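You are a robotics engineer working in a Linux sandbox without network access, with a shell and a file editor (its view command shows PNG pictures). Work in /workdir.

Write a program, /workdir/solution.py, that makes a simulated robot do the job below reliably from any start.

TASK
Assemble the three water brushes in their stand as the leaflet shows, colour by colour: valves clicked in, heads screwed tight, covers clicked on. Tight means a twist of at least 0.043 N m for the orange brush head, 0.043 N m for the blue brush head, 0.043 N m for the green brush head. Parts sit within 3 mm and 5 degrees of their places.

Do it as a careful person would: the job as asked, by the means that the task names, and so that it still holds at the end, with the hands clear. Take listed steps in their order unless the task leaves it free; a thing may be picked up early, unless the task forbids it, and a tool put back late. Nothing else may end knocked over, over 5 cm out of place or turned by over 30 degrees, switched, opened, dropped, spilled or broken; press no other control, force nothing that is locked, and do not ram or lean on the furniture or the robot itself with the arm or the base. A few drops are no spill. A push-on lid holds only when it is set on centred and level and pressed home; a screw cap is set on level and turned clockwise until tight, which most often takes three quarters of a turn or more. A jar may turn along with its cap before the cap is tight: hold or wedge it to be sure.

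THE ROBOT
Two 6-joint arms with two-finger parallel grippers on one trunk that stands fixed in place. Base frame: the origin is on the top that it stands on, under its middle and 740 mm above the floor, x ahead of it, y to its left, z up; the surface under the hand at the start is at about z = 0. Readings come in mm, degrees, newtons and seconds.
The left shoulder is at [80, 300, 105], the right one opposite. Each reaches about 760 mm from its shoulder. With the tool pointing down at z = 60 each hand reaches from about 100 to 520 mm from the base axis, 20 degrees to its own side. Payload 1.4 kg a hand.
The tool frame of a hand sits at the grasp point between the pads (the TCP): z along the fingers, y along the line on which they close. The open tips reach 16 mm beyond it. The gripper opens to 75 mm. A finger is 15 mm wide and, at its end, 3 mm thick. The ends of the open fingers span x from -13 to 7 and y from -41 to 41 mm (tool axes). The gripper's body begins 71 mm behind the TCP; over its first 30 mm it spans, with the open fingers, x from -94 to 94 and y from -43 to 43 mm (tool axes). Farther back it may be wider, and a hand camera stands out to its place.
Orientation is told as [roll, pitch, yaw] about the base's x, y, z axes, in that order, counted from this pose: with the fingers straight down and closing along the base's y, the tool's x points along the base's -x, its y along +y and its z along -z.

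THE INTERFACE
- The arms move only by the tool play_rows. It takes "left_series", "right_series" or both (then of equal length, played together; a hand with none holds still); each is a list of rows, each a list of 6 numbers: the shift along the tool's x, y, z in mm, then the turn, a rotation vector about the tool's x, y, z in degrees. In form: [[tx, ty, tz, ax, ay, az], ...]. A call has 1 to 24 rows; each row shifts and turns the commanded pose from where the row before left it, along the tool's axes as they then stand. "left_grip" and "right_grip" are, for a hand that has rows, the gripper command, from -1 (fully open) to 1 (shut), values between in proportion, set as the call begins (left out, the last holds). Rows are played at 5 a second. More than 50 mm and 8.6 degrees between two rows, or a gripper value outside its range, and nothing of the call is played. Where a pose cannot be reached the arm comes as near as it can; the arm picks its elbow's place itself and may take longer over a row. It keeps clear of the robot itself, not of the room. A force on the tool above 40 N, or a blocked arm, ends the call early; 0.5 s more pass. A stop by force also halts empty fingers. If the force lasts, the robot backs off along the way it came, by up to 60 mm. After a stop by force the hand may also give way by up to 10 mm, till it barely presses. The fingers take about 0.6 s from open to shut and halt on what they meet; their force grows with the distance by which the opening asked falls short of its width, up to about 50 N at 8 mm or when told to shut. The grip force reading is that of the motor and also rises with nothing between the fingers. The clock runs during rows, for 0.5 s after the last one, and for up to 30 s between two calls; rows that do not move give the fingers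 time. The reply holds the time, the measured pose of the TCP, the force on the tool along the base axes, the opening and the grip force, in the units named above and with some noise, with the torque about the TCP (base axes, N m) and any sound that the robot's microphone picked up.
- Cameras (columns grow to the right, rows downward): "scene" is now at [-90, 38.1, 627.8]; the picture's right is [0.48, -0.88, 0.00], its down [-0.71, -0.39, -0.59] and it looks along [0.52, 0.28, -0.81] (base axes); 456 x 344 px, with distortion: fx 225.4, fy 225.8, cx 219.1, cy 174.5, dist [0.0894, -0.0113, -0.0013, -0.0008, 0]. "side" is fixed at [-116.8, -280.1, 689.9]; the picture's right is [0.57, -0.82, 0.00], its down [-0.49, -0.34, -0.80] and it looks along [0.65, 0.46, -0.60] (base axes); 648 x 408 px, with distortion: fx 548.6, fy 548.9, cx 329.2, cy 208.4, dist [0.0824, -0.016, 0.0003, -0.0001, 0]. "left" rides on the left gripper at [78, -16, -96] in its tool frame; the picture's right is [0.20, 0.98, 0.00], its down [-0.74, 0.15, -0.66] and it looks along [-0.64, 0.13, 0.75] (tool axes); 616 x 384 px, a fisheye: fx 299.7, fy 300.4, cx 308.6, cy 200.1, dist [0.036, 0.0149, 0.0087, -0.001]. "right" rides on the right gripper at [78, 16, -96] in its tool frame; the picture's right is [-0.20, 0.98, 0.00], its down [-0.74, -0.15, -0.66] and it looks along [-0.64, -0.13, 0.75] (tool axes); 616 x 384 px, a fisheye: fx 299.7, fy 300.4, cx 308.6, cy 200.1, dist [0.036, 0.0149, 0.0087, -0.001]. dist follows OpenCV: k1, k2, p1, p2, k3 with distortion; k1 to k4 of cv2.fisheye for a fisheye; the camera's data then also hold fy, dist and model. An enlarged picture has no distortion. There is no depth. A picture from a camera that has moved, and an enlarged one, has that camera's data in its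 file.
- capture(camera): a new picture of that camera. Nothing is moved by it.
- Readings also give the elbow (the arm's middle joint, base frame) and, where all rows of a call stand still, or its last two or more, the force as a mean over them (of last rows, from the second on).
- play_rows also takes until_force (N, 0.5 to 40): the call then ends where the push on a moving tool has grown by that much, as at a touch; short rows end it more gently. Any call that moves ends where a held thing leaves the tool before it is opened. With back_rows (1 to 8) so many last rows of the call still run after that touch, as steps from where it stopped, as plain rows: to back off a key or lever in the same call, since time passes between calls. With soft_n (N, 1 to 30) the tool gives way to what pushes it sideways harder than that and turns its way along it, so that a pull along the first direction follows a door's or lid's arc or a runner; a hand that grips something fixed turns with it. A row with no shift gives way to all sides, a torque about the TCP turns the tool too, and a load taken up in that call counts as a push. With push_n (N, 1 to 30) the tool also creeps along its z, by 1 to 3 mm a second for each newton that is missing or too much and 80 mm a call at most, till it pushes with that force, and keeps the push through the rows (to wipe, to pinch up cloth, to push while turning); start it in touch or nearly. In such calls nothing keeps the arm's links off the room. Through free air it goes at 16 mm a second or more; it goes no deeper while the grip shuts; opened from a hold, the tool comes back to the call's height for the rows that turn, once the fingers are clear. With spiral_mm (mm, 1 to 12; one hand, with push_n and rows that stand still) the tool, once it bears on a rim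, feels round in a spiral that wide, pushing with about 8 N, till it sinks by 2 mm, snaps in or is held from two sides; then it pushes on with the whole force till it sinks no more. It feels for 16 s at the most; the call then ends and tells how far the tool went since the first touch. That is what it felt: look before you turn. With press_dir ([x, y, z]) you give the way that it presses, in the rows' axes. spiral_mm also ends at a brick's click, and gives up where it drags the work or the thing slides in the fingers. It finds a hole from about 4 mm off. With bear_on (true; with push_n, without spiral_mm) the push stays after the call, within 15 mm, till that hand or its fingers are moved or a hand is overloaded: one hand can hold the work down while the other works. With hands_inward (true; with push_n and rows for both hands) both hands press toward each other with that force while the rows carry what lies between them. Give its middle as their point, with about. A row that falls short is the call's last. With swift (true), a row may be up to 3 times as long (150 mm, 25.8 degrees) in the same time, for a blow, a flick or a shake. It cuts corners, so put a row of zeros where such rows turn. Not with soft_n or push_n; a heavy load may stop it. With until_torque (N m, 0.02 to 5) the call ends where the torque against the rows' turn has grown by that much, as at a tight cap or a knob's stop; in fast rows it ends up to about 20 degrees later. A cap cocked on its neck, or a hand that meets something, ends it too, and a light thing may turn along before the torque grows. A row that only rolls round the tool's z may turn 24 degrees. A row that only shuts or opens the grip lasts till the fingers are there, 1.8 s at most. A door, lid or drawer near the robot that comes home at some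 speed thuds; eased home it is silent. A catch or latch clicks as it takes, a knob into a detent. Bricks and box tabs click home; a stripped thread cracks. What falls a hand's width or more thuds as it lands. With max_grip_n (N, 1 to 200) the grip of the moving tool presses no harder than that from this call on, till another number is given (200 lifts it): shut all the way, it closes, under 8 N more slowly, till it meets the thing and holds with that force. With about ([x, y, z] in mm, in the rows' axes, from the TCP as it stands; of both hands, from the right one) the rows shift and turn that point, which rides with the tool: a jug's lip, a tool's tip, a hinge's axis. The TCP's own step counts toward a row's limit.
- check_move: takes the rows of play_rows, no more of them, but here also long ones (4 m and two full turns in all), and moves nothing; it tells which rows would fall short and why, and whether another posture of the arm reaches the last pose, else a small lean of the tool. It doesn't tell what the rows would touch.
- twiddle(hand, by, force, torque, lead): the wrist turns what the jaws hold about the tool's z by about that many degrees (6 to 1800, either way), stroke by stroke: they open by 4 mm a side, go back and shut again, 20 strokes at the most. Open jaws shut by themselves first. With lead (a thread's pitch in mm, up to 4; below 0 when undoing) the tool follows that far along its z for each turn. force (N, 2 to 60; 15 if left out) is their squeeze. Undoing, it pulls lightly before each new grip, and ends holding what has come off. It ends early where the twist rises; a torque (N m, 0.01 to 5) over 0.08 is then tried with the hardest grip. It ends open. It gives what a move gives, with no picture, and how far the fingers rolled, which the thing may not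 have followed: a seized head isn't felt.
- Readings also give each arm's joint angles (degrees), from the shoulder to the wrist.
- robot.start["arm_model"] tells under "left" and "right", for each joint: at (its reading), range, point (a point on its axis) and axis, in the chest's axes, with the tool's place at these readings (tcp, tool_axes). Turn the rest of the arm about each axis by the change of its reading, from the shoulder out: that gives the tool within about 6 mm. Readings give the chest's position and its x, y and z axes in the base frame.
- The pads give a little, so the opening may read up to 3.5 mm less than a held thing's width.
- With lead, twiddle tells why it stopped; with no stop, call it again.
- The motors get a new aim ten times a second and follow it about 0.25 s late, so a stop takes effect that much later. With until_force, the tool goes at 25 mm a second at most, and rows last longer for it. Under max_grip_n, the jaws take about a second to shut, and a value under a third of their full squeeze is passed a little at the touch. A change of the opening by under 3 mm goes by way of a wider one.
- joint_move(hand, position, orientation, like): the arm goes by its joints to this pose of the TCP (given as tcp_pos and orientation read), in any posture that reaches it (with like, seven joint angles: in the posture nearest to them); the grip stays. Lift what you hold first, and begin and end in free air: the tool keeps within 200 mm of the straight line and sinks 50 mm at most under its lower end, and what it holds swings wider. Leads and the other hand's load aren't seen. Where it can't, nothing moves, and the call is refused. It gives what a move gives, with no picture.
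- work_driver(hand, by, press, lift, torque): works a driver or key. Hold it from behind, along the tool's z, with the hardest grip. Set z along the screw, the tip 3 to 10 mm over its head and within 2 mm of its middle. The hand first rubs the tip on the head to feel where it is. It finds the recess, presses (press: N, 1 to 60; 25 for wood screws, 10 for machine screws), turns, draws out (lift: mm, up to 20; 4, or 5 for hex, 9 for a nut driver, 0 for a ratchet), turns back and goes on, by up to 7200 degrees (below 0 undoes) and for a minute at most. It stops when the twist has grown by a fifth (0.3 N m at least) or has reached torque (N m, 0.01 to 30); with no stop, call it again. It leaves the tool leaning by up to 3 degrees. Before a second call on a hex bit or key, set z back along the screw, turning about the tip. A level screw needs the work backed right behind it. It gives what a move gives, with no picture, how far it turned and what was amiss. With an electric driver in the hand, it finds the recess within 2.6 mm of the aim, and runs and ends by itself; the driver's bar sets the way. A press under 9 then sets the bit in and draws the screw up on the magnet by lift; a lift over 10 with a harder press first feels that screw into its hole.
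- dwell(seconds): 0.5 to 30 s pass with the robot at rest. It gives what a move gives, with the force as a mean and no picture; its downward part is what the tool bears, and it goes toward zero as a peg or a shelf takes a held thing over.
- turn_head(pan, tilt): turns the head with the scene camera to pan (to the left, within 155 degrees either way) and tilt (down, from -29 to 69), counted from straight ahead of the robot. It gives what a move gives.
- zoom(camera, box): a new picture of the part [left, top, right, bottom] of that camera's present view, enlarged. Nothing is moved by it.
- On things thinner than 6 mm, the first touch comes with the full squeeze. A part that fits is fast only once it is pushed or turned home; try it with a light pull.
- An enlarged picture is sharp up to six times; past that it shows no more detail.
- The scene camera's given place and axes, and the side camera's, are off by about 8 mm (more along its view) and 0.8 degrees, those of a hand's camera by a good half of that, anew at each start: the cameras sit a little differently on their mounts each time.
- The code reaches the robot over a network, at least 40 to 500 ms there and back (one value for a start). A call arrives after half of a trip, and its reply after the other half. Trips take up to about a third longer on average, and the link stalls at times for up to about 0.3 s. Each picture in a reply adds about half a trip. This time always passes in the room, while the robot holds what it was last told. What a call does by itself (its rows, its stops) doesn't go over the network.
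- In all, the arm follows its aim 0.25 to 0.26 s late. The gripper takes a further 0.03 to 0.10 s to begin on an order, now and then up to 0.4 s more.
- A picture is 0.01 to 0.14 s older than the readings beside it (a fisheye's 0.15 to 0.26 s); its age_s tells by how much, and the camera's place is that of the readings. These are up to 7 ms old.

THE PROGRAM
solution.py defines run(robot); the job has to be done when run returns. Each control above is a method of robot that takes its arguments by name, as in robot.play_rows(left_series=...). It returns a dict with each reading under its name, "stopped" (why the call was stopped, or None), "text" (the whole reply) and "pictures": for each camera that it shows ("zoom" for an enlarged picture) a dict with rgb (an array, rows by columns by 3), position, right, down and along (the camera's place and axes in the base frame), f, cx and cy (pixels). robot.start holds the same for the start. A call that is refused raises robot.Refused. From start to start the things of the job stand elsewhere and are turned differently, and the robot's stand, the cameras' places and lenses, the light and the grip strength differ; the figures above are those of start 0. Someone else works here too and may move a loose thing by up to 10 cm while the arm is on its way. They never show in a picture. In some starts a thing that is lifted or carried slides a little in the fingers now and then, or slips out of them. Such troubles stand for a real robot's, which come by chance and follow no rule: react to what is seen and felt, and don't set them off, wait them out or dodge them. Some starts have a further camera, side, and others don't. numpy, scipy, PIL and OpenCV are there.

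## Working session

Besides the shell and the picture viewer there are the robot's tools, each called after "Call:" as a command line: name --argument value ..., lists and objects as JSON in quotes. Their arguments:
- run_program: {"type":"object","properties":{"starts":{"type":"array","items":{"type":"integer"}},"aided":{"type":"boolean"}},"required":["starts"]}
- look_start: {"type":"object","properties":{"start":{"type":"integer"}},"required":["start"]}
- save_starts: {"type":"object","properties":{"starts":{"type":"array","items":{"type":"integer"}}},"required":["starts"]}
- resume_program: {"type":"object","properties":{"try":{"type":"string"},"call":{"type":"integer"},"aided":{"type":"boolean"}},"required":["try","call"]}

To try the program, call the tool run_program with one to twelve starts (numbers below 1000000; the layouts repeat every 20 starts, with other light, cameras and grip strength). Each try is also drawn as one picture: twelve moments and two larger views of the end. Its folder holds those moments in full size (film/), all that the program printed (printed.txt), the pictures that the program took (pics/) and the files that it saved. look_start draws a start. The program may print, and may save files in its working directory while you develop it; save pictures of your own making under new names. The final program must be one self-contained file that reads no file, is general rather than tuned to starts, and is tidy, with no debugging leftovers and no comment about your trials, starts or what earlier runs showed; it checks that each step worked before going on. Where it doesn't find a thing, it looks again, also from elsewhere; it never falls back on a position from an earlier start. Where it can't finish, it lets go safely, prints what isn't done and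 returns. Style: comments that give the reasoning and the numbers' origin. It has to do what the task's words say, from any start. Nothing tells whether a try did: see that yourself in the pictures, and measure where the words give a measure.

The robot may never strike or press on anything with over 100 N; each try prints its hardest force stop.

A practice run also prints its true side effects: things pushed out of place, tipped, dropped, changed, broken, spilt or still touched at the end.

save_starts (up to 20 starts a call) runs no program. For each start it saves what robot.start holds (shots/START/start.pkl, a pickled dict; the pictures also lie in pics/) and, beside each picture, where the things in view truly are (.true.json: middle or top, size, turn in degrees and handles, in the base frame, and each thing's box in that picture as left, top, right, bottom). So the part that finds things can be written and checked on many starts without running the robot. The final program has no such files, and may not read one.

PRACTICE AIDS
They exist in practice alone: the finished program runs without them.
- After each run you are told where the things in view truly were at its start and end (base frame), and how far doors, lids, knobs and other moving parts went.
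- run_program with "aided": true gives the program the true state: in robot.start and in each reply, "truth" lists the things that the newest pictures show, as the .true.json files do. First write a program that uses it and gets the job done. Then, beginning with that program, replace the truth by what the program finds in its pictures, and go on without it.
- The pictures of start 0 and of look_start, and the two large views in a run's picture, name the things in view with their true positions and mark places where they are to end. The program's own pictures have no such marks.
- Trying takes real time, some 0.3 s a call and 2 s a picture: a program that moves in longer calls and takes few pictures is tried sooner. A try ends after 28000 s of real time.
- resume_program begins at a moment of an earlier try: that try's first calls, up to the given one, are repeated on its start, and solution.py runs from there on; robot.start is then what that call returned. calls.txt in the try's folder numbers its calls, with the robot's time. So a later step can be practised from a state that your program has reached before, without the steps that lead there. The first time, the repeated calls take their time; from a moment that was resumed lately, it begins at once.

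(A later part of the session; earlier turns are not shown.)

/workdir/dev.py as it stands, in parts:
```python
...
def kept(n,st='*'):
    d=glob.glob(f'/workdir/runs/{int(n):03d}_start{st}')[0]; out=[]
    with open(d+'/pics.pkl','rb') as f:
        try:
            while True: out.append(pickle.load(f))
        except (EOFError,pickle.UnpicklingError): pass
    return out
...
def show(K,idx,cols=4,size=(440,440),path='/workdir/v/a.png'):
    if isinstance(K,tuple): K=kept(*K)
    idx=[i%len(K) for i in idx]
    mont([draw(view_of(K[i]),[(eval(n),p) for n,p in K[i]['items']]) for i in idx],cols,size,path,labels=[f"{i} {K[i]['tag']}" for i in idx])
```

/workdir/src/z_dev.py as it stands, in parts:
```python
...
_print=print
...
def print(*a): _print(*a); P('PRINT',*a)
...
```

```bash
cd /workdir && cat src/c_view.py src/d_shapes.py src/e_calib.py
```

```text
# ---------------------------------------------------------------- pictures and edges

BLURS = 0.62 / 0.7 ** np.arange(11)  # in pixels: the steps in which a search narrows in


def finger_corners(opening, side):
    """One finger in the tool frame: a plate that widens and thickens towards its root."""
    return np.array([[x, side * (opening / 2 + y), z] for x, y, z in (
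        (7, 0, 16), (7, 3, 16), (-4.3, 0, 16), (-4.3, 3, 16), (7, 7.8, -11.3), (-52, 0, -38),
        (7, 0, -60), (7, 23, -45), (7, 26, -60), (-94, 0, -55), (-94, 26, -55))], float)


class View:
    """A picture and where its camera truly stood; for the hand's camera also where the hand was."""

    def __init__(self, picture, pose, tool=np.eye(4), opening=None):
        self.rgb, self.pose, self.tool = picture["rgb"], pose, tool
        self.size = np.array(self.rgb.shape[1::-1])
        self.focal = np.array([picture["f"], picture.get("fy", picture["f"])])
        self.centre = np.array([picture["cx"], picture["cy"]])
        self.fisheye = picture["dist"] if picture.get("model") == "fisheye" else None
        self.pixels = cv2.GaussianBlur(self.rgb.astype(np.float32), (0, 0), 0.7)
        self.fields, self.hand = {}, []
        if opening is not None:
            palm = [[x, y, z] for x in (7, -94) for y in (-65, 65) for z in (-60, -90)]
            fingers = [finger_corners(opening, side) for side in (-1, 1)]
            solids = [palm] + [f[:7] for f in fingers] + [f[4:] for f in fingers]
            self.hand = [ConvexHull(corners).equations for corners in solids]

    @property
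    def eye(self):
        return self.pose[:3, 3]

    def project(self, points):
        p = (np.asarray(points, float) - self.eye) @ self.pose[:3, :3]
        if self.fisheye is None:
            return p[..., :2] / np.maximum(p[..., 2:], 1.0) * self.focal + self.centre
        radius = np.hypot(p[..., :1], p[..., 1:2]) + 1e-9
        return p[..., :2] / radius * self.warp(np.arctan2(radius, p[..., 2:])) * self.focal + self.centre

    def warp(self, theta):
        return theta * np.polyval(np.r_[self.fisheye[::-1], 1.0], theta * theta)

    def ray(self, pixels):
        p = (np.asarray(pixels, float) - self.centre) / self.focal
        if self.fisheye is not None:
            thetas, radius = np.linspace(0, 1.45, 300), np.linalg.norm(p, axis=-1, keepdims=True) + 1e-9
            p = p / radius * np.tan(np.interp(radius, self.warp(thetas), thetas))
        return unit(np.concatenate([p, np.ones_like(p[..., :1])], -1)) @ self.pose[:3, :3].T

    def on_level(self, pixels, height):
        ray = self.ray(pixels)
        return self.eye + ray * (height - self.eye[2]) / np.minimum(ray[..., 2:], -1e-3)

    def box(self, points, margin):
        """The square to enlarge for these points and margin mm round them, by six times at most."""
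        uv = self.project(points)
        spare = margin * self.focal[0] / np.linalg.norm(points - self.eye, axis=1).min()
        half = np.clip(np.ptp(uv, axis=0).max() / 2 + spare, self.size[0] / 12, self.size[1] / 2 - 2)
        middle = np.clip((uv.min(0) + uv.max(0)) / 2, half, self.size - half)
        return [int(x) for x in np.r_[middle - half, middle + half]]

    def shows(self, points):
        """Which points lie in the picture and are not behind the hand, or within 0.7 mm of that."""
        uv = self.project(points)
        shown = ((uv > 3) & (uv < self.size - 4)).all(-1)
        points, eye = place(inverse(self.tool), points), place(inverse(self.tool), self.eye)
        for faces in self.hand:
            # The sight line, from 0 at the point to 1 at the eye, is cut down to what is inside all faces.
            out, rate = points @ faces[:, :3].T + faces[:, 3] - 0.7, (eye - points) @ faces[:, :3].T
            cut = -out / (rate + 1e-9)
            shown &= np.where(rate < 0, cut, 0).max(1).clip(0) > np.where(rate >= 0, cut, 1).min(1).clip(max=1)
        return shown

    def match(self, uv, normals, blur):
        """How well edges of the picture run through these pixels across these normals, from 0 to 1."""
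        if not self.fields:
            tones = shade_blind(cv2.GaussianBlur(self.pixels, (0, 0), 0.8))
            gx, gy = cv2.Sobel(tones, -1, 1, 0), cv2.Sobel(tones, -1, 0, 1)
            # Edge directions as doubled angles, so that dark-to-light and light-to-dark agree.
            field = np.dstack([(gx * gx - gy * gy).sum(2), 2 * (gx * gy).sum(2)])
            strength = np.linalg.norm(field, axis=2)
            # Measured against the strongest edge near by, a faint edge counts nearly as a bold one.
            self.fields[0] = field / (cv2.dilate(strength, np.ones((5, 5))) + 0.02)[..., None]
        if blur not in self.fields:
            self.fields[blur] = cv2.GaussianBlur(self.fields[0], (0, 0), blur)
        found = cv2.remap(self.fields[blur], uv.astype(np.float32), None, cv2.INTER_LINEAR)
        found *= np.c_[normals[:, 0] ** 2 - normals[:, 1] ** 2, 2 * normals.prod(1)].astype(np.float32)
        return np.sqrt(np.maximum(found[..., 0] + found[..., 1], 0))

    def edges(self, uv, normals, reach):
        """For each point the distance along its normal to an edge, and whether that is a clear one."""
        steps = np.arange(-reach - 1, reach + 1.01, 0.5)
        profile = 0
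        for aside in (-2, -1, 0, 1, 2):  # five lines side by side average the grain out
            at = (uv + aside * normals[:, ::-1] * [1, -1])[:, None] + steps[:, None] * normals[:, None]
            profile = profile + cv2.remap(self.pixels, at.astype(np.float32), None, cv2.INTER_CUBIC,
                                          borderMode=cv2.BORDER_REPLICATE) / 5
        tones, steps = shade_blind(profile), steps[2:-2]
        contrast = np.linalg.norm(tones[:, 3:-1] - tones[:, 1:-3], axis=2)
        # The edge is chosen by contrast but placed by plain slope, which favours neither side.
        slope = np.linalg.norm(profile[:, 2:] - profile[:, :-2], axis=2)
        peak = (slope[:, 1:-1] >= slope[:, :-2]) & (slope[:, 1:-1] >= slope[:, 2:])
        best = np.argmax(peak * np.sqrt(contrast) * np.exp(-(steps / reach) ** 2), axis=1)
        row = np.arange(len(uv))
        before, top, after = (slope[row, best + k] for k in range(3))
        distance = steps[best] + 0.25 * (before - after) / np.minimum(before - 2 * top + after, -1e-6)
        return distance, peak[row, best] & (contrast[row, best] > 0.02)


def shade_blind(pixels):
    """Log colours with brightness halved: shadows and highlights then count for less than hue."""
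    tones = np.log(np.maximum(pixels, 0) + 20)
    return tones - 0.5 * tones.mean(-1, keepdims=True)


class Fit:
    """A shape's pose, found by pulling its outline on to the edges in a view.

    spread is the covariance of the guess (a step as in nudged). Results: pose, its covariance
    spread, and support, the share of the outline in view that lies on an edge.
    """

    def __init__(self, view, shape, guess, spread, hidden=None):
        self.view, self.shape, self.hidden, self.guess = view, shape, hidden, guess
        self.root = np.linalg.cholesky(spread + 1e-9 * np.eye(6))
        self.pose, self.spread, self.support = guess, spread, 0.0
        state = self.search()
        for window in (4, 3, 2, 2):
            uv, normals, motion, weight = self.trace(state)
            if weight.sum() < 8:
                self.support = 0.0
                return
            slope = np.einsum("nk,nks->ns", normals, motion)
            miss, clear = view.edges(uv, normals, window)
            step = np.zeros(6)
            for _ in range(5):
                # Neighbouring points err alike, so each counts as good to a pixel only.
                trust = weight * clear / (1 + ((miss - slope @ step) * 4 / window) ** 2)
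                normal = slope.T @ (trust[:, None] * slope) + np.eye(6)
                step = np.linalg.solve(normal, slope.T @ (trust * miss) - state)
            state = state + step
            self.support = np.average(clear & (abs(miss - slope @ step) < 1.2), weights=weight)
        self.pose, self.spread = nudged(guess, self.root @ state), self.root @ inverse(normal) @ self.root.T

    def trace(self, state):
        """The visible outline's pixels and normals, how they move with the state, and their weights."""
        pose, view = nudged(self.guess, self.root @ state), self.view
        points, tangents, visible = self.shape.outline(pose, view.eye)
        visible = visible & view.shows(points)
        if self.hidden is not None:
            visible &= ~self.hidden(points, view.eye)
        points, arms = points[visible], points[visible] - pose[:3, 3]
        uv = view.project(points)
        way = (view.project(points + 0.1 * tangents[visible]) - uv) * 10
        moves = [0.1 * axis for axis in np.eye(3)] + [np.radians(0.1) * np.cross(axis, arms) for axis in np.eye(3)]
        motion = np.stack([view.project(points + move) - uv for move in moves], 2) * 10 @ self.root
        # Points that crowd closer than four pixels share one vote.
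        return uv, unit(way)[:, ::-1] * [-1, 1], motion, np.minimum(np.linalg.norm(way, axis=1) / 4, 1)

    def search(self):
        """Tries poses all over the spread on blurred edges, then narrows in round the best ones."""
        random = np.random.default_rng(0)
        states, origin, level = random.normal(size=(3000, 6)) * np.linspace(0, 1.6, 3000)[:, None], np.zeros(6), None
        while True:
            uv, normals, motion, weight = self.trace(origin)
            if weight.sum() < 8:
                return np.zeros(6)
            few = np.searchsorted(np.cumsum(weight), (np.arange(160) + 0.5) / 160 * weight.sum())
            uv, normals, motion = uv[few], normals[few], motion[few]
            slope = np.einsum("nk,nks->ns", normals, motion)
            swing = slope.T @ slope / len(few)  # how far, in pixels squared, a change of state moves the outline
            level = np.abs(BLURS - max(np.sqrt(np.trace(swing)) / 5, 2.5)).argmin() if level is None else level - 1
            moved = uv + ((states - origin) @ motion.reshape(-1, 6).T).reshape(len(states), -1, 2)
            score = self.view.match(moved, normals, BLURS[level]).mean(1) - 0.003 * (states ** 2).sum(1)
            states, best = states[np.argsort(-score)[:600]], []
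            if level == 0:
                return states[0]
            while len(states) and len(best) < 12:  # the twelve best that differ by more than the blur
                best.append(states[0])
                states = states[((states - best[-1]) @ swing * (states - best[-1])).sum(1) > BLURS[level] ** 2]
            scatter = np.linalg.cholesky(inverse(3 * swing / BLURS[level] ** 2 + 4 * np.eye(6)))
            states = np.vstack([best, np.tile(best, (120, 1)) + random.normal(size=(120 * len(best), 6)) @ scatter.T])
            if BLURS[level] < 2.2:
                origin = best[0]


def spread_of(mm, degrees, axes=np.eye(3), lever=np.zeros(3)):
    """Covariance of a pose that may shift along axes and turn about a point lever from its origin."""
    effect = np.kron(np.eye(2), axes)
    effect[:3, 3:] = np.radians(np.cross(lever, axes.T).T)
    return effect @ np.diag(np.r_[np.ones(3) * mm, np.ones(3) * degrees] ** 2) @ effect.T


# ---------------------------------------------------------------- the kit's shapes
# All sizes are in mm and were measured in enlarged pictures of the kit.

COLOURS = ("orange", "blue", "green")


class Stand:
    """A wooden block on a black plate. Its frame: middle of the top, y towards the labels."""

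    LENGTH, WIDTH, BLOCK, HEIGHT, PITCH, HOLE, LABEL = 184.0, 44.0, 31.3, 40.0, 65.0, 7.6, 15.5
    PLATE = (200.0, 70.0)
    HOLES = np.array([[-PITCH, 0, 0], [0, 0, 0], [PITCH, 0, 0]])

    def __init__(self):
        edges = [self.rectangle([0, 0, 0], self.LENGTH, self.WIDTH, 3, False),
                 self.rectangle([0, 0, -self.BLOCK], self.LENGTH, self.WIDTH, 4, True)]
        around = np.linspace(0, 2 * np.pi, 24, endpoint=False)
        radial = np.c_[np.cos(around), np.sin(around), 0 * around]
        for hole in self.HOLES:
            edges.append(np.c_[hole + self.HOLE * radial, 2 * np.cross(UP, radial), 0 * radial + UP])
            edges.append(self.rectangle(hole + [0, self.LABEL, 0.3], 28, 8, 2.5, False))
        self.points, self.tangents, self.faces = np.split(np.vstack(edges), 3, axis=1)

    @staticmethod
    def rectangle(middle, length, width, spacing, on_walls):
        rows = []
        for way, out, size, depth in (([1, 0, 0], [0, 1, 0], length, width), ([0, 1, 0], [1, 0, 0], width, length)):
            for side in (np.array(out), -np.array(out)):
                for s in np.linspace(-1, 1, int(size / spacing)) * (size / 2 - 1.5):
                    rows.append(np.r_[middle + side * depth / 2 + s * np.array(way), spacing * np.array(way),
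                                      side if on_walls else UP])
        return np.array(rows)

    def outline(self, pose, eye):
        points, axes = place(pose, self.points), pose[:3, :3]
        return points, self.tangents @ axes.T, (unit(eye - points) * (self.faces @ axes.T)).sum(1) > 0.12

    def blocks(self, points, eye):
        """Whether the block stands between points and eye, all in the stand's own frame."""
        corners = np.array([[-self.LENGTH / 2, -self.WIDTH / 2, -self.HEIGHT], [self.LENGTH / 2, self.WIDTH / 2, 0.5]])
        cuts = np.sort((corners[:, None] - points) / (eye - points + 1e-9), axis=0)
        return cuts[0].max(1).clip(0) < cuts[1].min(1).clip(max=1)


class Round:
    """A turned part. Its frame: middle of the end that goes down, z up along its axis.

    sides are (from, to, radius, radius) pieces of its wall. rings are (height, radius) edges
    round it; the ones in mouths are openings in its top.
    """

    def __init__(self, sides, rings, mouths=()):
        self.sides = np.array(sides, float)
        self.length, self.radius = self.sides[:, 1].max(), self.sides[:, 2:].max()
        self.flanks = np.array([[a + s * (b - a), ra + s * (rb - ra), (rb - ra) / (b - a), side]
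                                for a, b, ra, rb in sides for side in (-1, 1) if b - a > 1.5
                                for s in (np.arange(int((b - a) / 0.8)) + 1) / (int((b - a) / 0.8) + 1)])
        self.rings = np.array([[h, r, t, (h, r) in mouths] for h, r in list(rings) + list(mouths)
                               for t in np.linspace(0, 2 * np.pi, int(8 * r), endpoint=False)])

    def outline(self, pose, eye):
        eye = place(inverse(pose), eye)
        bearing, off_axis = np.arctan2(eye[1], eye[0]), np.hypot(eye[0], eye[1]) + 1e-6
        h, r, taper, side = self.flanks.T
        grazing = (r + taper * (eye[2] - h)) / off_axis
        t = bearing + side * np.arccos(np.clip(grazing, -1, 1))
        flank = np.c_[r * np.cos(t), r * np.sin(t), h], 0.8 * np.c_[taper * np.cos(t), taper * np.sin(t), 1 + 0 * t]
        h, r, t, mouth = self.rings.T
        ring = np.c_[r * np.cos(t), r * np.sin(t), h], 0.8 * np.c_[-np.sin(t), np.cos(t), 0 * t]
        points, tangents = np.vstack([flank[0], ring[0]]), np.vstack([flank[1], ring[1]])
        visible = ~self.blocks(points, eye, -0.08)
        visible[:len(grazing)] &= abs(grazing) < 0.9
        visible[len(grazing):] = np.where(mouth, eye[2] > h + 0.2 * off_axis, visible[len(grazing):])
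        return place(pose, points), tangents @ pose[:3, :3].T, visible

    def blocks(self, points, eye, margin):
        """Whether the part stands between points and eye, all in the part's own frame."""
        way = eye - points
        way[:, 2] += 1e-6
        nearest = -(points[:, :2] * way[:, :2]).sum(1) / ((way[:, :2] ** 2).sum(1) + 1e-9)
        blocked = np.zeros(len(points), bool)
        for a, b, ra, rb in self.sides:
            ends = np.sort([(h - points[:, 2]) / way[:, 2] for h in (a - margin, b + margin)], axis=0)
            ends = np.clip(ends, 0, 1)
            at = points + np.clip(nearest, *ends)[:, None] * way
            inside = np.hypot(at[:, 0], at[:, 1]) < np.interp(at[:, 2], [a, b], [ra, rb]) + margin
            blocked |= inside & (ends[1] > ends[0])
        return blocked


class Fingers:
    """The outline of the wide open fingertips, in the tool frame."""

    def __init__(self, opening):
        outer = [(7, 3.35, 14), (7, 7.75, -11.3), (7, 14.7, -28)]
        inner = [(6.5, 0.1, 16), (-4.25, 0.1, 16), (-27.2, 0.1, -10)]
        rows = []
        for side, line in itertools.product((-1, 1), (outer, inner)):
            line = (np.array(line) + [0, opening / 2, 0]) * [1, side, 1]
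            for a, b in zip(line, line[1:]):
                rows += [np.r_[a + s * (b - a), (b - a) / 20] for s in np.linspace(0.12, 0.88, 16)]
        self.points, self.tangents = np.split(np.array(rows), 2, axis=1)

    def outline(self, pose, eye):
        return place(pose, self.points), self.tangents @ pose[:3, :3].T, np.ones(len(self.points), bool)


def head_shape(knee, nozzle, root, belly, length):
    """A collar, a dark ferrule that narrows from knee to nozzle, and a tuft of bristles."""
    tuft = 48.1 + np.array([0, 0.26, 0.66, 1]) * (length - 48.1)
    return Round([(0, 23, 8.2, 8.2), (23, 23.7, 8.2, 7.5), (23.7, knee, 6, 6), (knee, 48.1, 6, nozzle),
                  (*tuft[:2], root, belly), (*tuft[1:3], belly, 0.57 * belly), (*tuft[2:], 0.57 * belly, 0.2)],
                 [(0, 8.2), (20.6, 8.2), (23.7, 6), (48.1, root)])


HEADS = {"orange": head_shape(34.7, 2.3, 1.7, 1.77, 60.4), "blue": head_shape(33.9, 2.75, 2.3, 2.47, 63.4),
         "green": head_shape(33.2, 3.2, 3.1, 3.37, 66.5)}
STAND = Stand()


@dataclass(eq=False)
class Kind:
    """What is alike in the three colours. Places along a part count from its foot, the end that goes down."""

    name: str
    shape: Round
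    paint: tuple     # its coloured stretch: from, to, radius
    width: float     # the opening that the gripper reads on it
    standing: tuple  # gripped standing: the lower fingertip corner's place, and how far short of the axis
    lying: float     # gripped lying: the place of the fingertip corner nearest to the foot
    catch: float     # the foot's height above the stand's top when it is caught on a rim,
    rest: float      # when it is merely set on,
    home: float      # and when it is fast
    fit: float       # how far off centre it is still felt into place
    feel: float      # N: the push for that, so light that it doesn't swing in the fingers
    push: float      # N: the push to plan for in putting it on


# A lying barrel is gripped between its neck and the posts of its cradle, which end at 85 mm. A
# valve is gripped above its flange, and a head or cover low down, where it is steadiest.
BARREL = Kind("barrel", Round([(0, 84, 7.57, 7.57), (84, 95.6, 7.5, 7.5), (95.6, 96, 7.5, 7.1),
                               (96, 103.5, 5.6, 5.6), (103.5, 104, 5.6, 5.1)],
                              [(0.6, 7.57), (45.4, 7.57), (79.7, 7.57), (84, 7.57), (95.6, 7.5), (96, 5.6), (103.5, 5.6)],
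                              [(103.5, 3.72)]),
              paint=(45.4, 96, 7.5), width=13.7, standing=(75, 5), lying=90.5,
              catch=0, rest=-32, home=-32, fit=1.5, feel=1.5, push=6)
VALVE = Kind("valve", Round([(0, 2, 2.43, 3.39), (2, 12.1, 3.39, 3.39), (12.1, 14.3, 5.33, 5.33),
                             (14.3, 23, 4.07, 4.07), (23, 24, 4.07, 3.03)],
                            [(0, 2.43), (12.1, 5.33), (14.3, 5.33), (14.3, 4.07), (23, 4.07), (24, 3.03)]),
             paint=(0, 24, 4.1), width=6.8, standing=(17, 2.5), lying=16,
             catch=70.6, rest=67, home=60, fit=1.1, feel=2.5, push=19)
HEAD = Kind("head", None, paint=(0, 23.7, 8.2), width=15.2, standing=(6, 5), lying=7,
            catch=74.3, rest=68.3, home=64, fit=1.4, feel=2.5, push=4)
COVER = Kind("cover", Round([(0, 47.3, 8.5, 8.5), (47.3, 48.1, 8.5, 7.6)], [(0.1, 8.5), (43.7, 8.5), (48.1, 7.6)]),
             paint=(0, 48, 8.5), width=15.6, standing=(14, 5), lying=18,
             catch=97, rest=89, home=87.7, fit=1.8, feel=1.5, push=13)
KINDS = (BARREL, VALVE, HEAD, COVER)  # in the leaflet's order


# ---------------------------------------------------------------- calibration on the stand

def seat_camera(hand):
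    """Finds how the camera sits on the hand, from where it sees the open fingertips."""
    arm, tool = hand.arm, hand.pose
    view = hand.zoom(place(tool, [[7, side * hand.opening / 2, 0] for side in (-1, 1)]), 15)
    view.hand = []
    lever = view.eye - tool[:3, 3]
    fit = Fit(view, Fingers(hand.opening), view.tool, spread_of(4, 0.5, lever=lever))
    if fit.support < 0.6:
        return False
    arm.errors[8:] = arm.expected[8:] = gap(inverse(fit.pose) @ view.pose, arm.mount)
    effect = np.kron(np.eye(2), tool[:3, :3].T)
    effect[:3, 3:] = tool[:3, :3].T @ np.radians(np.cross(np.eye(3), lever).T)
    arm.doubt[8:, 8:] = effect @ (fit.spread + spread_of(0.3, 0.2)) @ effect.T
    return True


def calibrate(arm, sightings, stand):
    """Sets the arm's errors so that all sightings of the stand agree, and gives the stand's pose.

    A sighting is (read joint angles, the camera's pose, a Fit of the stand from there).
    """
    measured = []
    for q, camera, fit in sightings:
        # Play in the joints moves the camera by about 0.5 mm and 0.12 degrees from pose to pose.
        spread = fit.spread + spread_of(0.5, 0.12, lever=camera[:3, 3] - fit.pose[:3, 3])
        measured.append((q, camera, fit.pose, inverse(np.linalg.cholesky(spread))))

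    trust = inverse(np.linalg.cholesky(arm.doubt))

    def misses(x):
        errors, pose = x[:14], nudged(stand, np.r_[x[14:17], 0, 0, x[17]])
        rows = [weight @ gap(camera @ inverse(arm.true_pose(q, errors) @ arm.camera(errors)) @ pose, seen)
                for q, camera, seen, weight in measured]
        return np.concatenate(rows + [trust @ (errors - arm.expected), x[14:] / 30])

    best = least_squares(misses, np.r_[arm.errors, np.zeros(4)], loss="soft_l1", f_scale=2.0, max_nfev=15)
    arm.errors = best.x[:14]
    return nudged(stand, np.r_[best.x[14:17], 0, 0, best.x[17]])
```

```bash
cd /workdir && cat src/h_find.py src/i_eyes.py; cat lg.sh res.sh mk.sh dev.py t19.py; ls runs/053*
```

```text
# ---------------------------------------------------------------- finding things by colour and shape

def colour_masks(view):
    """For each colour of the kit, the pixels that have it. Ratios of channels don't change with the light."""
    red, green, blue = np.log(cv2.GaussianBlur(view.pixels, (0, 0), 0.7) + 10).transpose(2, 0, 1)

    def beyond_surroundings(ratio):
        coarse = median_filter(cv2.resize(ratio, (24, 24), interpolation=cv2.INTER_AREA), 9, mode="reflect")
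        return ratio - cv2.resize(coarse, tuple(view.size))

    # Wood is orange too, so orange has to be redder than its surroundings, or, where bright
    # light has clipped the red, far less blue.
    redder = (beyond_surroundings(red - green) > 0.2) & (red - green > 0.3) & (red - blue > 0.7)
    purer = (beyond_surroundings(red - blue) > 0.3) & (red - green > 0.15) & (red - blue > 1.05)
    return {"orange": redder | purer, "blue": blue - np.maximum(red, green) > 0.2,
            "green": green - np.maximum(red, blue) > 0.13}


def blobs(view, level):
    """Each patch of a kit colour that could lie at this height: (colour, its pixels, its place)."""
    found = []
    for colour, mask in colour_masks(view).items():
        mask = cv2.morphologyEx(mask.astype(np.uint8), cv2.MORPH_OPEN, np.ones((2, 2)))
        # Print and the white band split a barrel's colour by up to 5 mm, seen from as near as 170 mm.
        bridge = cv2.getStructuringElement(cv2.MORPH_ELLIPSE, (int(view.focal[0] / 68) * 2 + 1,) * 2)
        count, labels = cv2.connectedComponents(cv2.morphologyEx(mask, cv2.MORPH_CLOSE, bridge))
        for label in range(1, count):
            hull = cv2.convexHull(cv2.findNonZero(np.uint8(labels == label)))
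            pixels = cv2.findNonZero(cv2.fillConvexPoly(np.zeros_like(mask, np.uint8), hull, 1))[:, 0]
            at = view.on_level(pixels.mean(0), level)
            distance, rays = np.linalg.norm(at - view.eye), view.ray(hull[:, 0])
            area = np.linalg.norm(np.cross(rays, np.roll(rays, 1, 0)).sum(0)) / 2 * distance ** 2
            # From a valve's end to twice a cover's side, in square mm. The right half of the table
            # is left out: the leaflet there shows drawings of the same things.
            if distance < 650 and at[1] > -10 and 15 < area < 1800:
                found.append((colour, pixels, at))
    return found


def find_stand(view, level):
    """A Fit of the stand, or None. Two of its labels, long patches in line, give the guess."""
    labels, guesses = [], []
    for colour, pixels, at in blobs(view, level):
        labels.append((colour, at, view.on_level(pixels, level)))
    for (colour, a, outline_a), (other, b, outline_b) in itertools.permutations(labels, 2):
        way, holes = unit(b - a), np.linalg.norm(b - a) / Stand.PITCH
        axes = np.c_[way, np.cross(UP, way), UP]
        sizes = np.array([np.ptp(outline @ axes, axis=0) for outline in (outline_a, outline_b)])
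        if colour != other and sizes[:, 0].max() > 18 and sizes[:, 1].max() < 15:
            for middle in {1: (-0.5, 0.5), 2: (0,)}.get(round(holes), ()):
                guesses.append(frame((a + b) / 2 + axes @ [middle * Stand.PITCH, -Stand.LABEL, 0], axes))
    fits = [Fit(view, STAND, guess, spread_of([6, 6, 12], 3)) for guess in guesses[:40]]
    return max((fit for fit in fits if fit.support > 0.7), key=lambda fit: fit.support, default=None)


def read_labels(sightings):
    """Which hole belongs to which colour, by the labels as all (view, stand pose) pairs show them."""
    votes = np.zeros((3, 3))
    for view, pose in sightings:
        masks, labels = colour_masks(view), place(pose, Stand.HOLES + [0, Stand.LABEL, 0])
        for k in np.flatnonzero(view.shows(labels)):
            column, row = view.project(labels[k]).round().astype(int)
            votes[k] += [masks[colour][row, column] for colour in COLOURS]
    if sorted(votes.argmax(1)) != [0, 1, 2] or votes.max(1).min() == 0:
        raise Trouble("the stand's labels can't be read")
    return {COLOURS[colour]: hole for colour, hole in zip(votes.argmax(1), Stand.HOLES)}


def overlap(view, pixels, pose, paint):
    """How well a coloured stretch of a part at this pose covers just these pixels, from 0 to 1."""
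    around = np.linspace(0, 2 * np.pi, 12, endpoint=False)
    rims = [[paint[2] * np.cos(t), paint[2] * np.sin(t), h] for h in paint[:2] for t in around]
    corner = pixels.min(0)
    hull = cv2.convexHull((view.project(place(pose, rims)) - corner).round().astype(np.int32))
    covered = cv2.fillConvexPoly(np.zeros(np.ptp(pixels, axis=0)[::-1] + 1, np.uint8), hull, 1)
    shared = covered[pixels[:, 1] - corner[1], pixels[:, 0] - corner[0]].sum()
    return shared / max(len(pixels) + cv2.contourArea(hull) - shared, len(pixels))


def recognise(view, room, thing, pixels):
    """The best (score, Fit) for these coloured pixels being this thing, standing or lying."""
    low, high, radius = thing.kind.paint
    lying = [(turn([0, 0, yaw])[:, 0], thing.kind.paint) for yaw in range(0, 360, 15)]
    # A standing valve's lower half is in its strip.
    standing = [] if thing.kind is BARREL else [(UP, (12 if thing.kind is VALVE else low, high, radius))]
    guesses = []
    for axis, paint in standing + lying:
        middle = (paint[0] + paint[1]) / 2
        centre = view.on_level(pixels.mean(0), room.floor + (middle if axis is UP else radius + 3))
        pose = along(centre - middle * axis, axis)
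        guesses.append((overlap(view, pixels, pose, paint), axis is UP, pose, paint))
    ranked = sorted(guesses[len(standing):], key=lambda guess: -guess[0])
    opposite = max((g for g in ranked if g[2][:3, 2] @ ranked[0][2][:3, 2] < -0.9), key=lambda guess: guess[0])
    best = 0.0, None
    for share, upright, pose, paint in guesses[:len(standing)] + [ranked[0], opposite]:
        if share > 0.42:
            # What lies may lie in a cradle, on the board or beside it: that shifts it along the sight line.
            sight = np.r_[unit(pose[:3, 3] - view.eye) * (2 if upright else 6), 0, 0, 0]
            spread = spread_of([3, 3, 1], 0.5 if upright else [2, 2, 7], lever=pose[:3, 2] * (paint[0] + paint[1]) / 2)
            fit = Fit(view, thing.shape, pose, spread + np.outer(sight, sight), veil(room, thing, pose))
            if place(fit.pose, paint[1] * UP)[2] - radius > room.floor - 14:  # the table is 9 mm below the board
                # From aslant, standing and lying can look alike; then standing is the likelier.
                score = fit.support * np.sqrt(overlap(view, pixels, fit.pose, paint)) * (1.08 if upright else 1)
                best = max(best, (score, fit), key=lambda option: option[0])
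    return best


def has_colour(view, thing, pose):
    """Whether the thing's own colour shows on it at this pose more than the other two."""
    points = place(pose, np.linspace(*thing.kind.paint[:2], 24)[:, None] * UP)
    columns, rows = view.project(points[view.shows(points)]).round().astype(int).T
    counts = {colour: mask[rows, columns].sum() for colour, mask in colour_masks(view).items()}
    return counts[thing.colour] >= max(counts.values())


def stands(pose):
    return pose[2, 2] > 0.9


def veil(room, thing, pose, also=()):
    """A test of which points of a thing at about this pose can't be seen."""
    hidden = room.hiding([thing], also)
    if thing.kind is VALVE and stands(pose):
        return lambda points, eye: hidden(points, eye) | (points[:, 2] < pose[2, 3] + 12)
    return hidden


# ---------------------------------------------------------------- looking round

# Where to look, spread over the left arm's half of the table: x, y, and from which side (1 is left).
LOOKOUTS = [(x, y, side) for y, side in ((180, 1), (260, -1), (80, 1)) for x in (480, 330, 220, 680)]
# Views of the stand that set each joint quite differently: heading (from the arm's bearing),
# pitch, roll and distance.
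CALIBRATION = [(6, 66, 0, 240), (-39, 60, 0, 230), (56, 58, 0, 230), (-64, 45, 180, 260),
               (-59, 58, 0, 220), (16, 45, 0, 250), (-14, 55, 45, 230), (11, 50, -50, 240)]


class Scout:
    """Finds the stand and the parts with the hand's camera, which is the one that can get close."""

    def __init__(self, hand, room):
        self.hand, self.arm, self.room = hand, hand.arm, room

    def sight(self, axes):
        """The way the camera sees past the fingertips, 18 degrees below the picture's middle."""
        return axes @ self.arm.camera()[:3, :3] @ turn([18, 0, 0]) @ UP

    def go_and_see(self, target, stances):
        """A wide view of the target from the first (tool axes, distance) that is safe, or None."""
        balls, floor = self.hand.balls(), self.room.tallest()
        for axes, distance in stances:
            pose = frame(target - distance * self.sight(axes) - axes @ self.arm.camera()[:3, 3], axes)
            q, placed = self.arm.reach(pose, 4), carried(pose, balls)
            if q is not None and min(self.room.clearance(placed, floor=floor), self.arm.clearance(q, placed)) > 25:
                path = route(self.arm, self.room, self.hand.q, q, balls, 22, floor)
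                if path is not None:
                    self.hand.follow(path)
                    return self.hand.look()
        return None

    def views(self, lookouts):
        """Wide views of these places, each from as steeply above as the wrist allows."""
        for x, y, side in lookouts:
            target = np.array([x, y, self.room.floor + 20])
            stances = [(tool_axes(self.arm.bearing(target) - side * heading, pitch, roll), distance)
                       for heading in (0, 20, 40, 60) for pitch in (80, 70, 60, 50)
                       for roll in (0, 90, -90, 180) for distance in (265, 320, 380)]
            view = self.go_and_see(target, sorted(stances, key=lambda stance: round(self.sight(stance[0])[2], 1)))
            if view is not None:
                yield view

    def find_stand(self, first=()):
        for view in self.views(list(first) + LOOKOUTS):
            fit = find_stand(view, self.room.floor + Stand.HEIGHT)
            if fit is not None:
                self.room.set_stand(fit.pose)
                return view, fit
        raise Trouble("the stand is nowhere to be seen")

    def calibrate(self):
        """Finds the stand, and from views all round it the arm's errors and the holes' colours."""
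        seat_camera(self.hand)
        view, fit = self.find_stand()
        sightings, seen = [(self.hand.q, view.pose, fit)], [(view, fit.pose)]
        self.room.set_stand(calibrate(self.arm, sightings, self.room.stand))
        for heading, pitch, roll, distance in CALIBRATION:
            middle = self.room.stand[:3, 3]
            axes = tool_axes(self.arm.bearing(middle) + heading, pitch, roll)
            view = self.go_and_see(middle, [(axes, distance), (axes, distance + 30)])
            fit = view and Fit(view, STAND, self.room.stand, spread_of(12, 3))
            if fit and fit.support > 0.75:
                sightings.append((self.hand.q, view.pose, fit))
                seen.append((view, fit.pose))
                self.room.set_stand(calibrate(self.arm, sightings, self.room.stand))
        if len(sightings) < 5:
            raise Trouble("the stand was seen from too few sides to calibrate the arm")
        self.room.holes = read_labels(seen)

    def known(self, view, colour, pixels):
        """Whether these pixels belong to a label of the stand or to a thing whose place is known."""
        ray = view.ray(pixels.mean(0))
        points = [self.room.hole(colour) + self.room.stand[:3, :3] @ [0, Stand.LABEL + 4, z] for z in (0, -15)]
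        for thing in self.room.things.values():
            if thing.colour == colour and thing.pose is not None:
                points += [place(thing.pose, h * UP) for h in np.linspace(*thing.kind.paint[:2], 5)]
        return np.linalg.norm(np.cross(np.array(points) - view.eye, ray), axis=1).min() < 11

    def identify(self, view):
        """Notes each lost thing that this enlarged view shows, those in front first."""
        for colour, pixels, _ in sorted(blobs(view, self.room.floor + 15), key=lambda b: np.linalg.norm(b[2] - view.eye)):
            # What a finger or the picture's edge cuts off could pass for something else.
            rim = cv2.convexHull(pixels)[:, 0]
            rim = view.on_level(rim + 6 * unit(rim - pixels.mean(0)), self.room.floor + 15)
            if view.shows(rim).all() and not self.known(view, colour, pixels):
                trials = [(*recognise(view, self.room, self.room.things[colour, kind], pixels), kind) for kind in KINDS]
                # A barrel's coloured stretch would pass for a cover, but never a cover for a whole barrel.
                score, fit, kind = max(trials, key=lambda trial: trial[0] * (1.3 if trial[2] is BARREL else 1))
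                if score > 0.6 and self.room.things[colour, kind] in self.room.lost():
                    self.room.things[colour, kind].pose = fit.pose

    def find_parts(self, first=()):
        """Looks for the lost things, first at these places, till they are all found."""
        for wide in self.views(list(first) + LOOKOUTS):
            looked_at = []
            for colour, pixels, at in blobs(wide, self.room.floor + 15):
                wanted = any(thing.colour == colour for thing in self.room.lost())
                if wanted and not self.known(wide, colour, pixels) and all(np.linalg.norm(at - a) > 25 for a in looked_at):
                    looked_at.append(at)
                    self.identify(self.hand.zoom(at[None], 80))
            if not self.room.lost():
                return

    def look_again(self, near):
        """When one thing has moved, others may have: finds the stand and the loose things anew."""
        self.find_stand([(*self.room.stand[:2, 3], 1)])
        former = {thing: thing.pose for thing in self.room.things.values() if thing.state == "loose"}
        for thing in former:
            thing.pose = None
        try:
            self.find_parts([(*near[:2], 1)])
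        finally:
            # What doesn't show now may only be hidden, so the hand keeps clear of its last place.
            for thing in self.room.lost():
                thing.pose = former[thing]


#!/bin/bash
# lg.sh rundir from_pattern lines
awk -v p="$2" '$0~p{f=1} f' /workdir/runs/$1/log.txt | grep -v "^pic" | sed -E 's/^   \. //; s/   fit //; s/\.shape//; s/ +/ /g; s/\[ /[/g; s/ F \[[^]]*\]//' | cut -c1-${4:-150} | head -${3:-60}
#!/bin/bash
# res.sh rundir checkpoint [stop_after]
cat /workdir/src/[a-z]_*.py > /workdir/solution.py
python - <<PY
import pickle,base64
c=pickle.load(open('/workdir/runs/$1/ckpt.pkl','rb'))['$2']
open('/workdir/solution.py','a').write('\nRESUME=%r\nSTOP_AFTER=%r\n'%(base64.b64encode(pickle.dumps(c)),'$3'))
print('call',c['n'])
PY
#!/bin/bash
cat /workdir/src/[a-z]_*.py "$@" > /workdir/solution.py
"offline helpers"
import glob,pickle,numpy as np,cv2
np.set_printoptions(precision=2,suppress=True,linewidth=200)
for f in sorted(glob.glob('/workdir/src/[a-y]_*.py')): exec(compile(open(f).read(),f,'exec'))
from kin import load
from mont import mont,rundir
def oldview(c,arm): return View(c,arm,np.array(c['r']['left_joint angles'])[JOINTS],c['r']['left_opening'])
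def draw(v,items,scale=1,hidden=None,mask=False):
    im=np.ascontiguousarray(v.rgb[:,:,::-1])
    if mask: im=im.copy(); im[cv2.morphologyEx(v.hand,cv2.MORPH_GRADIENT,np.ones((3,3)))>0]=(255,255,0)
    im=cv2.resize(im,None,fx=scale,fy=scale,interpolation=cv2.INTER_CUBIC)
    for k,(sh,pose) in enumerate(items):
        P,T,ok=sh.outline(pose,v.eye); ok=ok&v.shows(P)
        if hidden: ok&=~hidden(P,v.eye)
        for u in v.project(P[ok]): cv2.circle(im,tuple(np.round(((u+.5)*scale-.5)*16).astype(int)),14,[(255,0,255),(0,255,255),(0,0,255)][k%3],-1,cv2.LINE_AA,4)
    return np.ascontiguousarray(im[::-1,::-1])
def kept(n,st='*'):
    d=glob.glob(f'/workdir/runs/{int(n):03d}_start{st}')[0]; out=[]
    with open(d+'/pics.pkl','rb') as f:
        try:
            while True: out.append(pickle.load(f))
        except (EOFError,pickle.UnpicklingError): pass
    return out
def view_of(d):
    pic=dict(rgb=cv2.imdecode(d['jpg'],1),f=d['focal'][0],fy=d['focal'][1],cx=d['centre'][0],cy=d['centre'][1])
    if d['fisheye'] is not None: pic.update(model='fisheye',dist=d['fisheye'])
    return View(pic,d['pose'],d['tool'],d['opening'])
def show(K,idx,cols=4,size=(440,440),path='/workdir/v/a.png'):
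    if isinstance(K,tuple): K=kept(*K)
    idx=[i%len(K) for i in idx]
    mont([draw(view_of(K[i]),[(eval(n),p) for n,p in K[i]['items']]) for i in idx],cols,size,path,labels=[f"{i} {K[i]['tag']}" for i in idx])
from dev import *
import types,sys
def world(run,st,key=None):
    c=pickle.load(open(f'runs/{run:03d}_start{st}/ckpt.pkl','rb')); c=c[key or list(c)[0]]
    arm=Arm.__new__(Arm); arm.__dict__.update(c['arm'])
    hand=Hand.__new__(Hand); hand.__dict__.update(c['hand']); hand.arm=arm; hand.held=None
    room=Room(); room.stand=c['stand']; room.holes=c['holes']
    for (col,k),t in room.things.items(): t.__dict__.update(c['things'][col,k.name])
    return hand,room,Planner(arm,room)
if __name__=='__main__':
  for st in (3,9):
    hand,room,pl=world(47,st); arm=hand.arm
    t=room.things['orange',BARREL]
    t.pose=along(room.stand[:3,3]+[289,9,-27],[-1,0,0])
    print('start',st,t.pose[:3,3])
    for roll in (0,180):
      for askew in (0,):
        print('roll',roll,'askew',askew)
        for phi in (-40,-30,-20,-10,0,10,20,30,40):
            row=[]
            for pitch in range(36,100,6):
                pose=grasp(room,t,askew,pitch,roll)
                pose=t.pose@frame([0,0,0],turn([0,0,phi]))@inverse(t.pose)@pose
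                q=arm.reach(pose,-30)
                if q is None: row.append('    -    '); continue
                placed=carried(pose,hand.balls(26))
                row.append('%4.0f/%4.0f'%(arm.slack(q),room.clearance(placed,[t],-50)))
            print('%4d'%phi,' '.join(row))
        print('    ',' '.join('%9d'%p for p in range(36,100,6)))
runs/053_start110:
calls.txt
ckpt.pkl
film
film.png
log.txt
pics
pics.pkl
printed.txt
solution.py

runs/053_start131:
calls.txt
ckpt.pkl
film
film.png
log.txt
pics
pics.pkl
printed.txt
solution.py

runs/053_start152:
calls.txt
ckpt.pkl
film
film.png
log.txt
pics
pics.pkl
printed.txt
solution.py

runs/053_start173:
calls.txt
ckpt.pkl
film
film.png
log.txt
pics
pics.pkl
printed.txt
solution.py

runs/053_start194:
calls.txt
ckpt.pkl
film
film.png
log.txt
pics
pics.pkl
printed.txt
solution.py

runs/053_start215:
calls.txt
ckpt.pkl
film
film.png
log.txt
pics
pics.pkl
printed.txt
solution.py

runs/053_start29:
calls.txt
ckpt.pkl
film
film.png
log.txt
pics
pics.pkl
printed.txt
solution.py

runs/053_start44:
calls.txt
ckpt.pkl
film
film.png
log.txt
pics
pics.pkl
printed.txt
solution.py

runs/053_start66:
calls.txt
ckpt.pkl
film
film.png
log.txt
pics
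pics.pkl
printed.txt
solution.py

runs/053_start88:
calls.txt
ckpt.pkl
film
film.png
log.txt
pics
pics.pkl
printed.txt
solution.py
```

```bash
cd /workdir && for s in 29 44 66 88 110 131 152 173 194 215; do echo "== $s"; grep -E "^PRINT|^END" runs/053_start$s/log.txt | cut -c1-140 | uniq -c | head -14; done; python -c "
from dev import *
show((53,29),[22,23,41,59,60,61,78,79],4,(400,400))"
```

```text
== 29
      6 PRINT orange barrel: it is not seen where it was
      1 PRINT Not done: orange barrel, orange valve, orange head, orange cover
      1 END calls 632 pics [215] cpu 116 real 2301
== 44
      1 PRINT All three brushes are assembled.
      1 END calls 605 pics [137] cpu 62 real 2455
== 66
      1 PRINT orange barrel: the arm stopped (stopped in row 3 (left hand): the held thing left the tool; the commanded pose is now the measured one
      1 PRINT orange barrel: the fingers stand at 0 mm, not on it
      1 PRINT orange barrel: it is not seen where it was
      1 PRINT orange barrel: the arm stopped (stopped in row 3 (left hand): the held thing left the tool; the commanded pose is now the measured one
      1 PRINT orange barrel: the fingers stand at 0 mm, not on it
      1 PRINT All three brushes are assembled.
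      1 END calls 823 pics [220] cpu 111 real 3119
== 88
      1 PRINT All three brushes are assembled.
      1 END calls 617 pics [142] cpu 63 real 2669
== 110
      1 PRINT orange cover: it is not seen where it was
      1 PRINT orange cover: the stand is nowhere to be seen
      1 PRINT orange cover: it is not seen
      1 PRINT orange cover: the stand is nowhere to be seen
      1 PRINT orange cover: it is not seen
      1 PRINT orange cover: it can't be lined up with its place
     12 PRINT blue cover: it found no way there; nothing moved
      1 PRINT blue cover: it can't be set down where it was
      1 PRINT Not done: blue cover, green cover
      1 END calls 763 pics [177] cpu 95 real 2972
== 131
      1 PRINT orange cover: it can't be lined up with its place
      1 PRINT All three brushes are assembled.
      1 END calls 667 pics [153] cpu 67 real 2603
== 152
      1 PRINT All three brushes are assembled.
      1 END calls 608 pics [141] cpu 62 real 2538
== 173
      1 PRINT green cover: it can't be lined up with its place
      1 PRINT All three brushes are assembled.
      1 END calls 669 pics [148] cpu 65 real 2612
== 194
      1 PRINT blue cover: it can't be lined up with its place
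      1 PRINT All three brushes are assembled.
      1 END calls 669 pics [160] cpu 69 real 2667
== 215
      1 PRINT green cover: it can't be lined up with its place
      1 PRINT All three brushes are assembled.
      1 END calls 698 pics [157] cpu 68 real 2930
```

View /workdir/v/a.png

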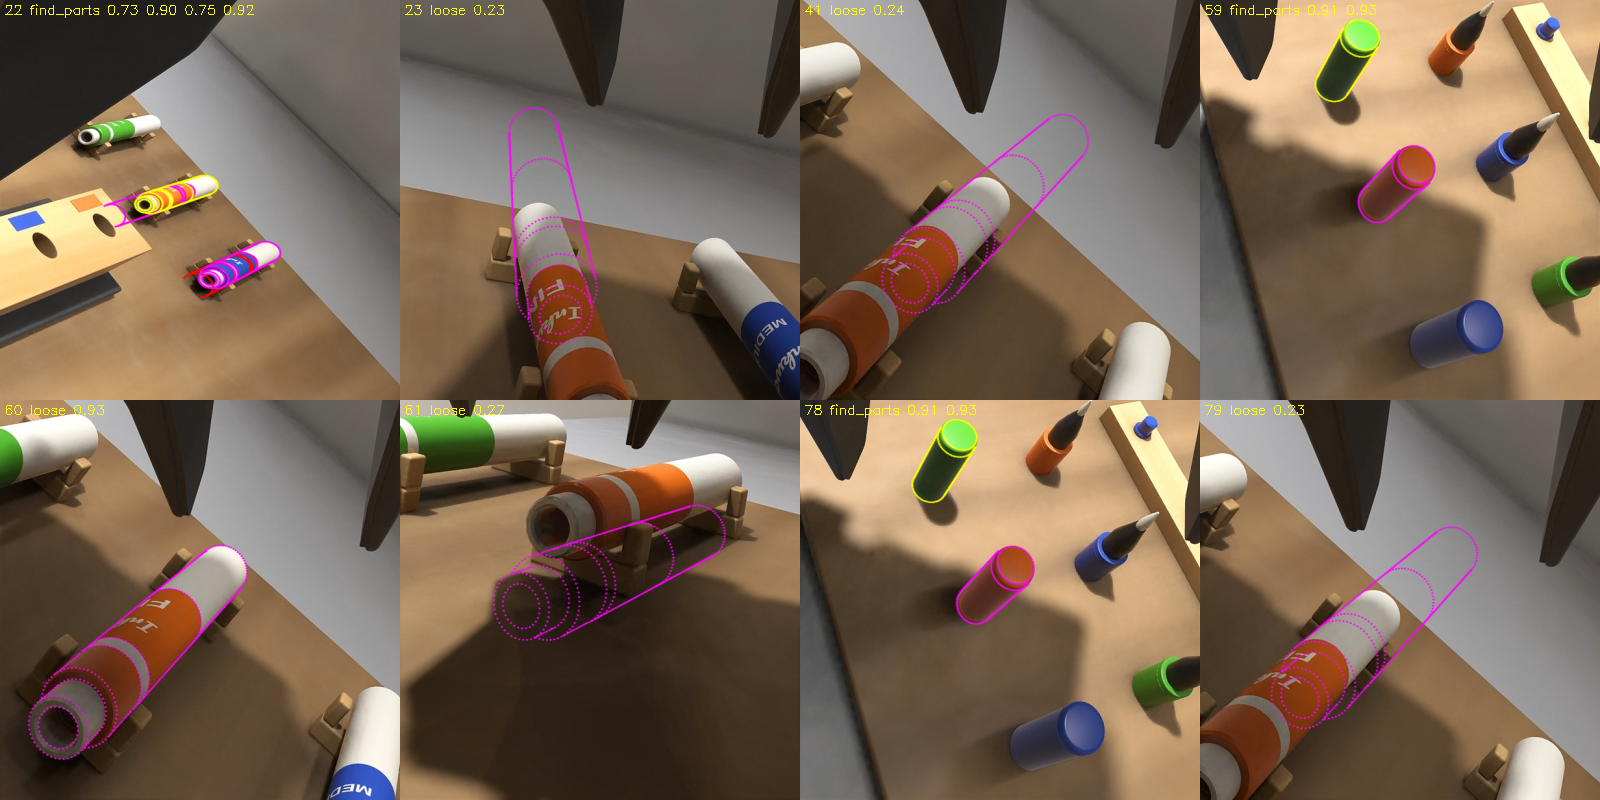

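```bash
cd /workdir && ./lg.sh 053_start29 "CHECKPOINT orange_barrel" 14 170; grep -n -A8 ">> pick orange barrel" runs/053_start29/log.txt | grep -E "<<|fit|\. " | cut -c1-170 | tail -22
```

```text
CHECKPOINT orange_barrel 43 t 90.7 cpu 11 real 131
>> pick orange barrel
>> picking orange barrel 
<< picking [-24. 48. 0. 10.]
44 96.9 [175.1 185.7 163.6] lead [0. 1. 0.] g 29.0 
45 102.5 [513.2 145. 187.4] lead [2. -1. 1.] g 29.0 
46 105.9 [684.6 195.9 56.1] lead [2. 0. 8.] g 29.0 
loose BARREL 0.23 at [787.3 199. 0.8] axis [-1. 0.04 0.02] moved [-2.2 8.4 -10.3]
PRINT orange barrel: it is not seen where it was
>> recover orange barrel 
48 107.1 [685.8 195.8 61.1] lead [-1. 0. -5.] g 29.0 
49 108.1 [683.5 195.7 54.6] lead [1. 0. 2.] g 29.0 
50 110.4 [686.5 195. 104.6] lead [-1. 0. -5.] g 29.0 
51 111.6 [685. 195.5 98.9] lead [1. -0. 1.] g 74.9 
177-   . 81 182.9  [692.5 190.2  65.6] lead [-1.  2. -5.] F [5.0, -0.2, 1.4] g 29.4 
179-   fit loose BARREL.shape 0.24 at [799.8 185.4   7.4] axis [-1.    0.01  0.01] moved [  4.7  -0.9 -10.8]
257-<< picking [ 8. 50.  0. 30.]
258-   . 115 248.4  [177.  185.5 163.6] lead [-2.  1.  1.] F [1.0, -0.1, 0.2] g 29.0 
259-   . 116 254.0  [525.1 138.8 196.9] lead [ 3.  1. -0.] F [-3.0, -0.2, -2.0] g 29.0 
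260-   . 117 257.9  [692.9 189.2  66.3] lead [-1.  3. -5.] F [-5.7, 0.2, 0.4] g 29.0 
262-   fit loose BARREL.shape 0.93 at [793.1 189.7   0.8] axis [-1.   -0.01  0.05] moved [ -2.6   3.3 -17.8]
349-<< picking [ 8. 50.  0. 30.]
350-   . 153 331.3  [175.8 186.8 162.7] lead [-1.  0.  0.] F [-0.1, 0.4, 0.4] g 29.0 
351-   . 154 337.0  [524.2 142.2 194. ] lead [ 4. -1.  2.] F [-3.8, -0.4, -1.6] g 29.0 
352-   . 155 340.6  [691.  190.4  62. ] lead [ 1.  1. -1.] F [2.9, 0.0, 0.5] g 29.0 
354-   fit loose BARREL.shape 0.23 at [800.8 185.5   7.8] axis [-1.    0.01  0.01] moved [  5.3  -0.9 -11. ]
433-<< picking [ 8. 50.  0. 30.]
434-   . 188 406.2  [176.2 184.2 164.1] lead [-1.  3. -1.] F [0.7, 0.4, 0.2] g 29.0 
435-   . 189 411.9  [527.  138.8 197.3] lead [ 1.  0. -0.] F [3.9, -1.8, 2.5] g 29.0 
436-   . 190 415.7  [691.2 191.1  59.2] lead [1. 0. 2.] F [-6.2, 0.0, -0.7] g 29.0 
438-   fit loose BARREL.shape 0.24 at [788.6 184.8  14. ] axis [-1.    0.02  0.02] moved [-6.9 -1.1 -5. ]
518-<< picking [ 8. 50.  0. 30.]
519-   . 224 483.3  [176.5 185.  164.5] lead [-1.  2. -1.] F [0.2, 0.1, -0.3] g 28.7 
520-   . 225 488.9  [523.8 139.7 195.5] lead [ 4. -0.  1.] F [-3.6, 0.9, -1.1] g 28.7 
521-   . 226 492.5  [694.3 191.4  72.7] lead [ -3.   1. -11.] F [3.9, -0.6, 2.2] g 28.7 
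523-   fit loose BARREL.shape 0.95 at [791.  190.   -0.5] axis [-1.   -0.01  0.05] moved [ -4.1   3.7 -19.5]
```

```bash
cd /workdir && python -c "
from dev import *
K=kept(53,29)
for i in (23,41,60,61,79,97,116,117): print(i,K[i]['q'].round(1),K[i]['tool'][:3,3].round(1))
"; sed -n 44,52p runs/053_start29/calls.txt | cut -c1-200
cat > x_osc.py <<'EOF'

def run(robot):
    t0=None
    for k in range(30):
        r=robot.capture(camera='left') if k%10==9 else robot.check_move(left_series=[[0,0,0,0,0,0]]) if False else robot.dwell(seconds=0.5+0.03*(k%5))
        if 'left_tcp_pos' in r: _print(r['time_s'],r['left_tcp_pos'],r['left_orientation'],r['left_joint angles'])
        else: _print('cap',r['pictures']['left']['position'],r['pictures']['left'].get('age_s'))
EOF
./mk.sh x_osc.py
```

```text
23 [  4.8  65.4  28.2  49.2  69.  -14.3] [684.4 196.1  56.3]
41 [ 4.1 65.2 28.8 47.2 73.6 21.9] [691.6 190.2  64.8]
60 [ 4.1 65.  28.5 46.7 73.4 21.8] [693.9 190.1  69.4]
61 [ 16.2  64.9  32.1  45.5 118.5  21.8] [687.4 184.7  50.6]
79 [ 4.1 65.5 28.1 47.8 73.6 21.8] [691.3 190.7  63.9]
97 [ 4.  66.5 27.7 48.4 73.4 21.6] [689.5 191.9  55.1]
116 [ 4.  64.  29.9 45.9 73.5 21.7] [693.7 191.6  73.2]
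117 [ 16.2  65.3  30.4  46.6 118.7  21.9] [687.8 184.8  53.8]
44 96.9 s play_rows
45 102.5 s play_rows
46 105.9 s play_rows
47 106.0 s zoom
48 107.1 s joint_move
49 108.1 s play_rows
50 110.4 s play_rows
51 111.6 s play_rows
52 117.3 s play_rows
```

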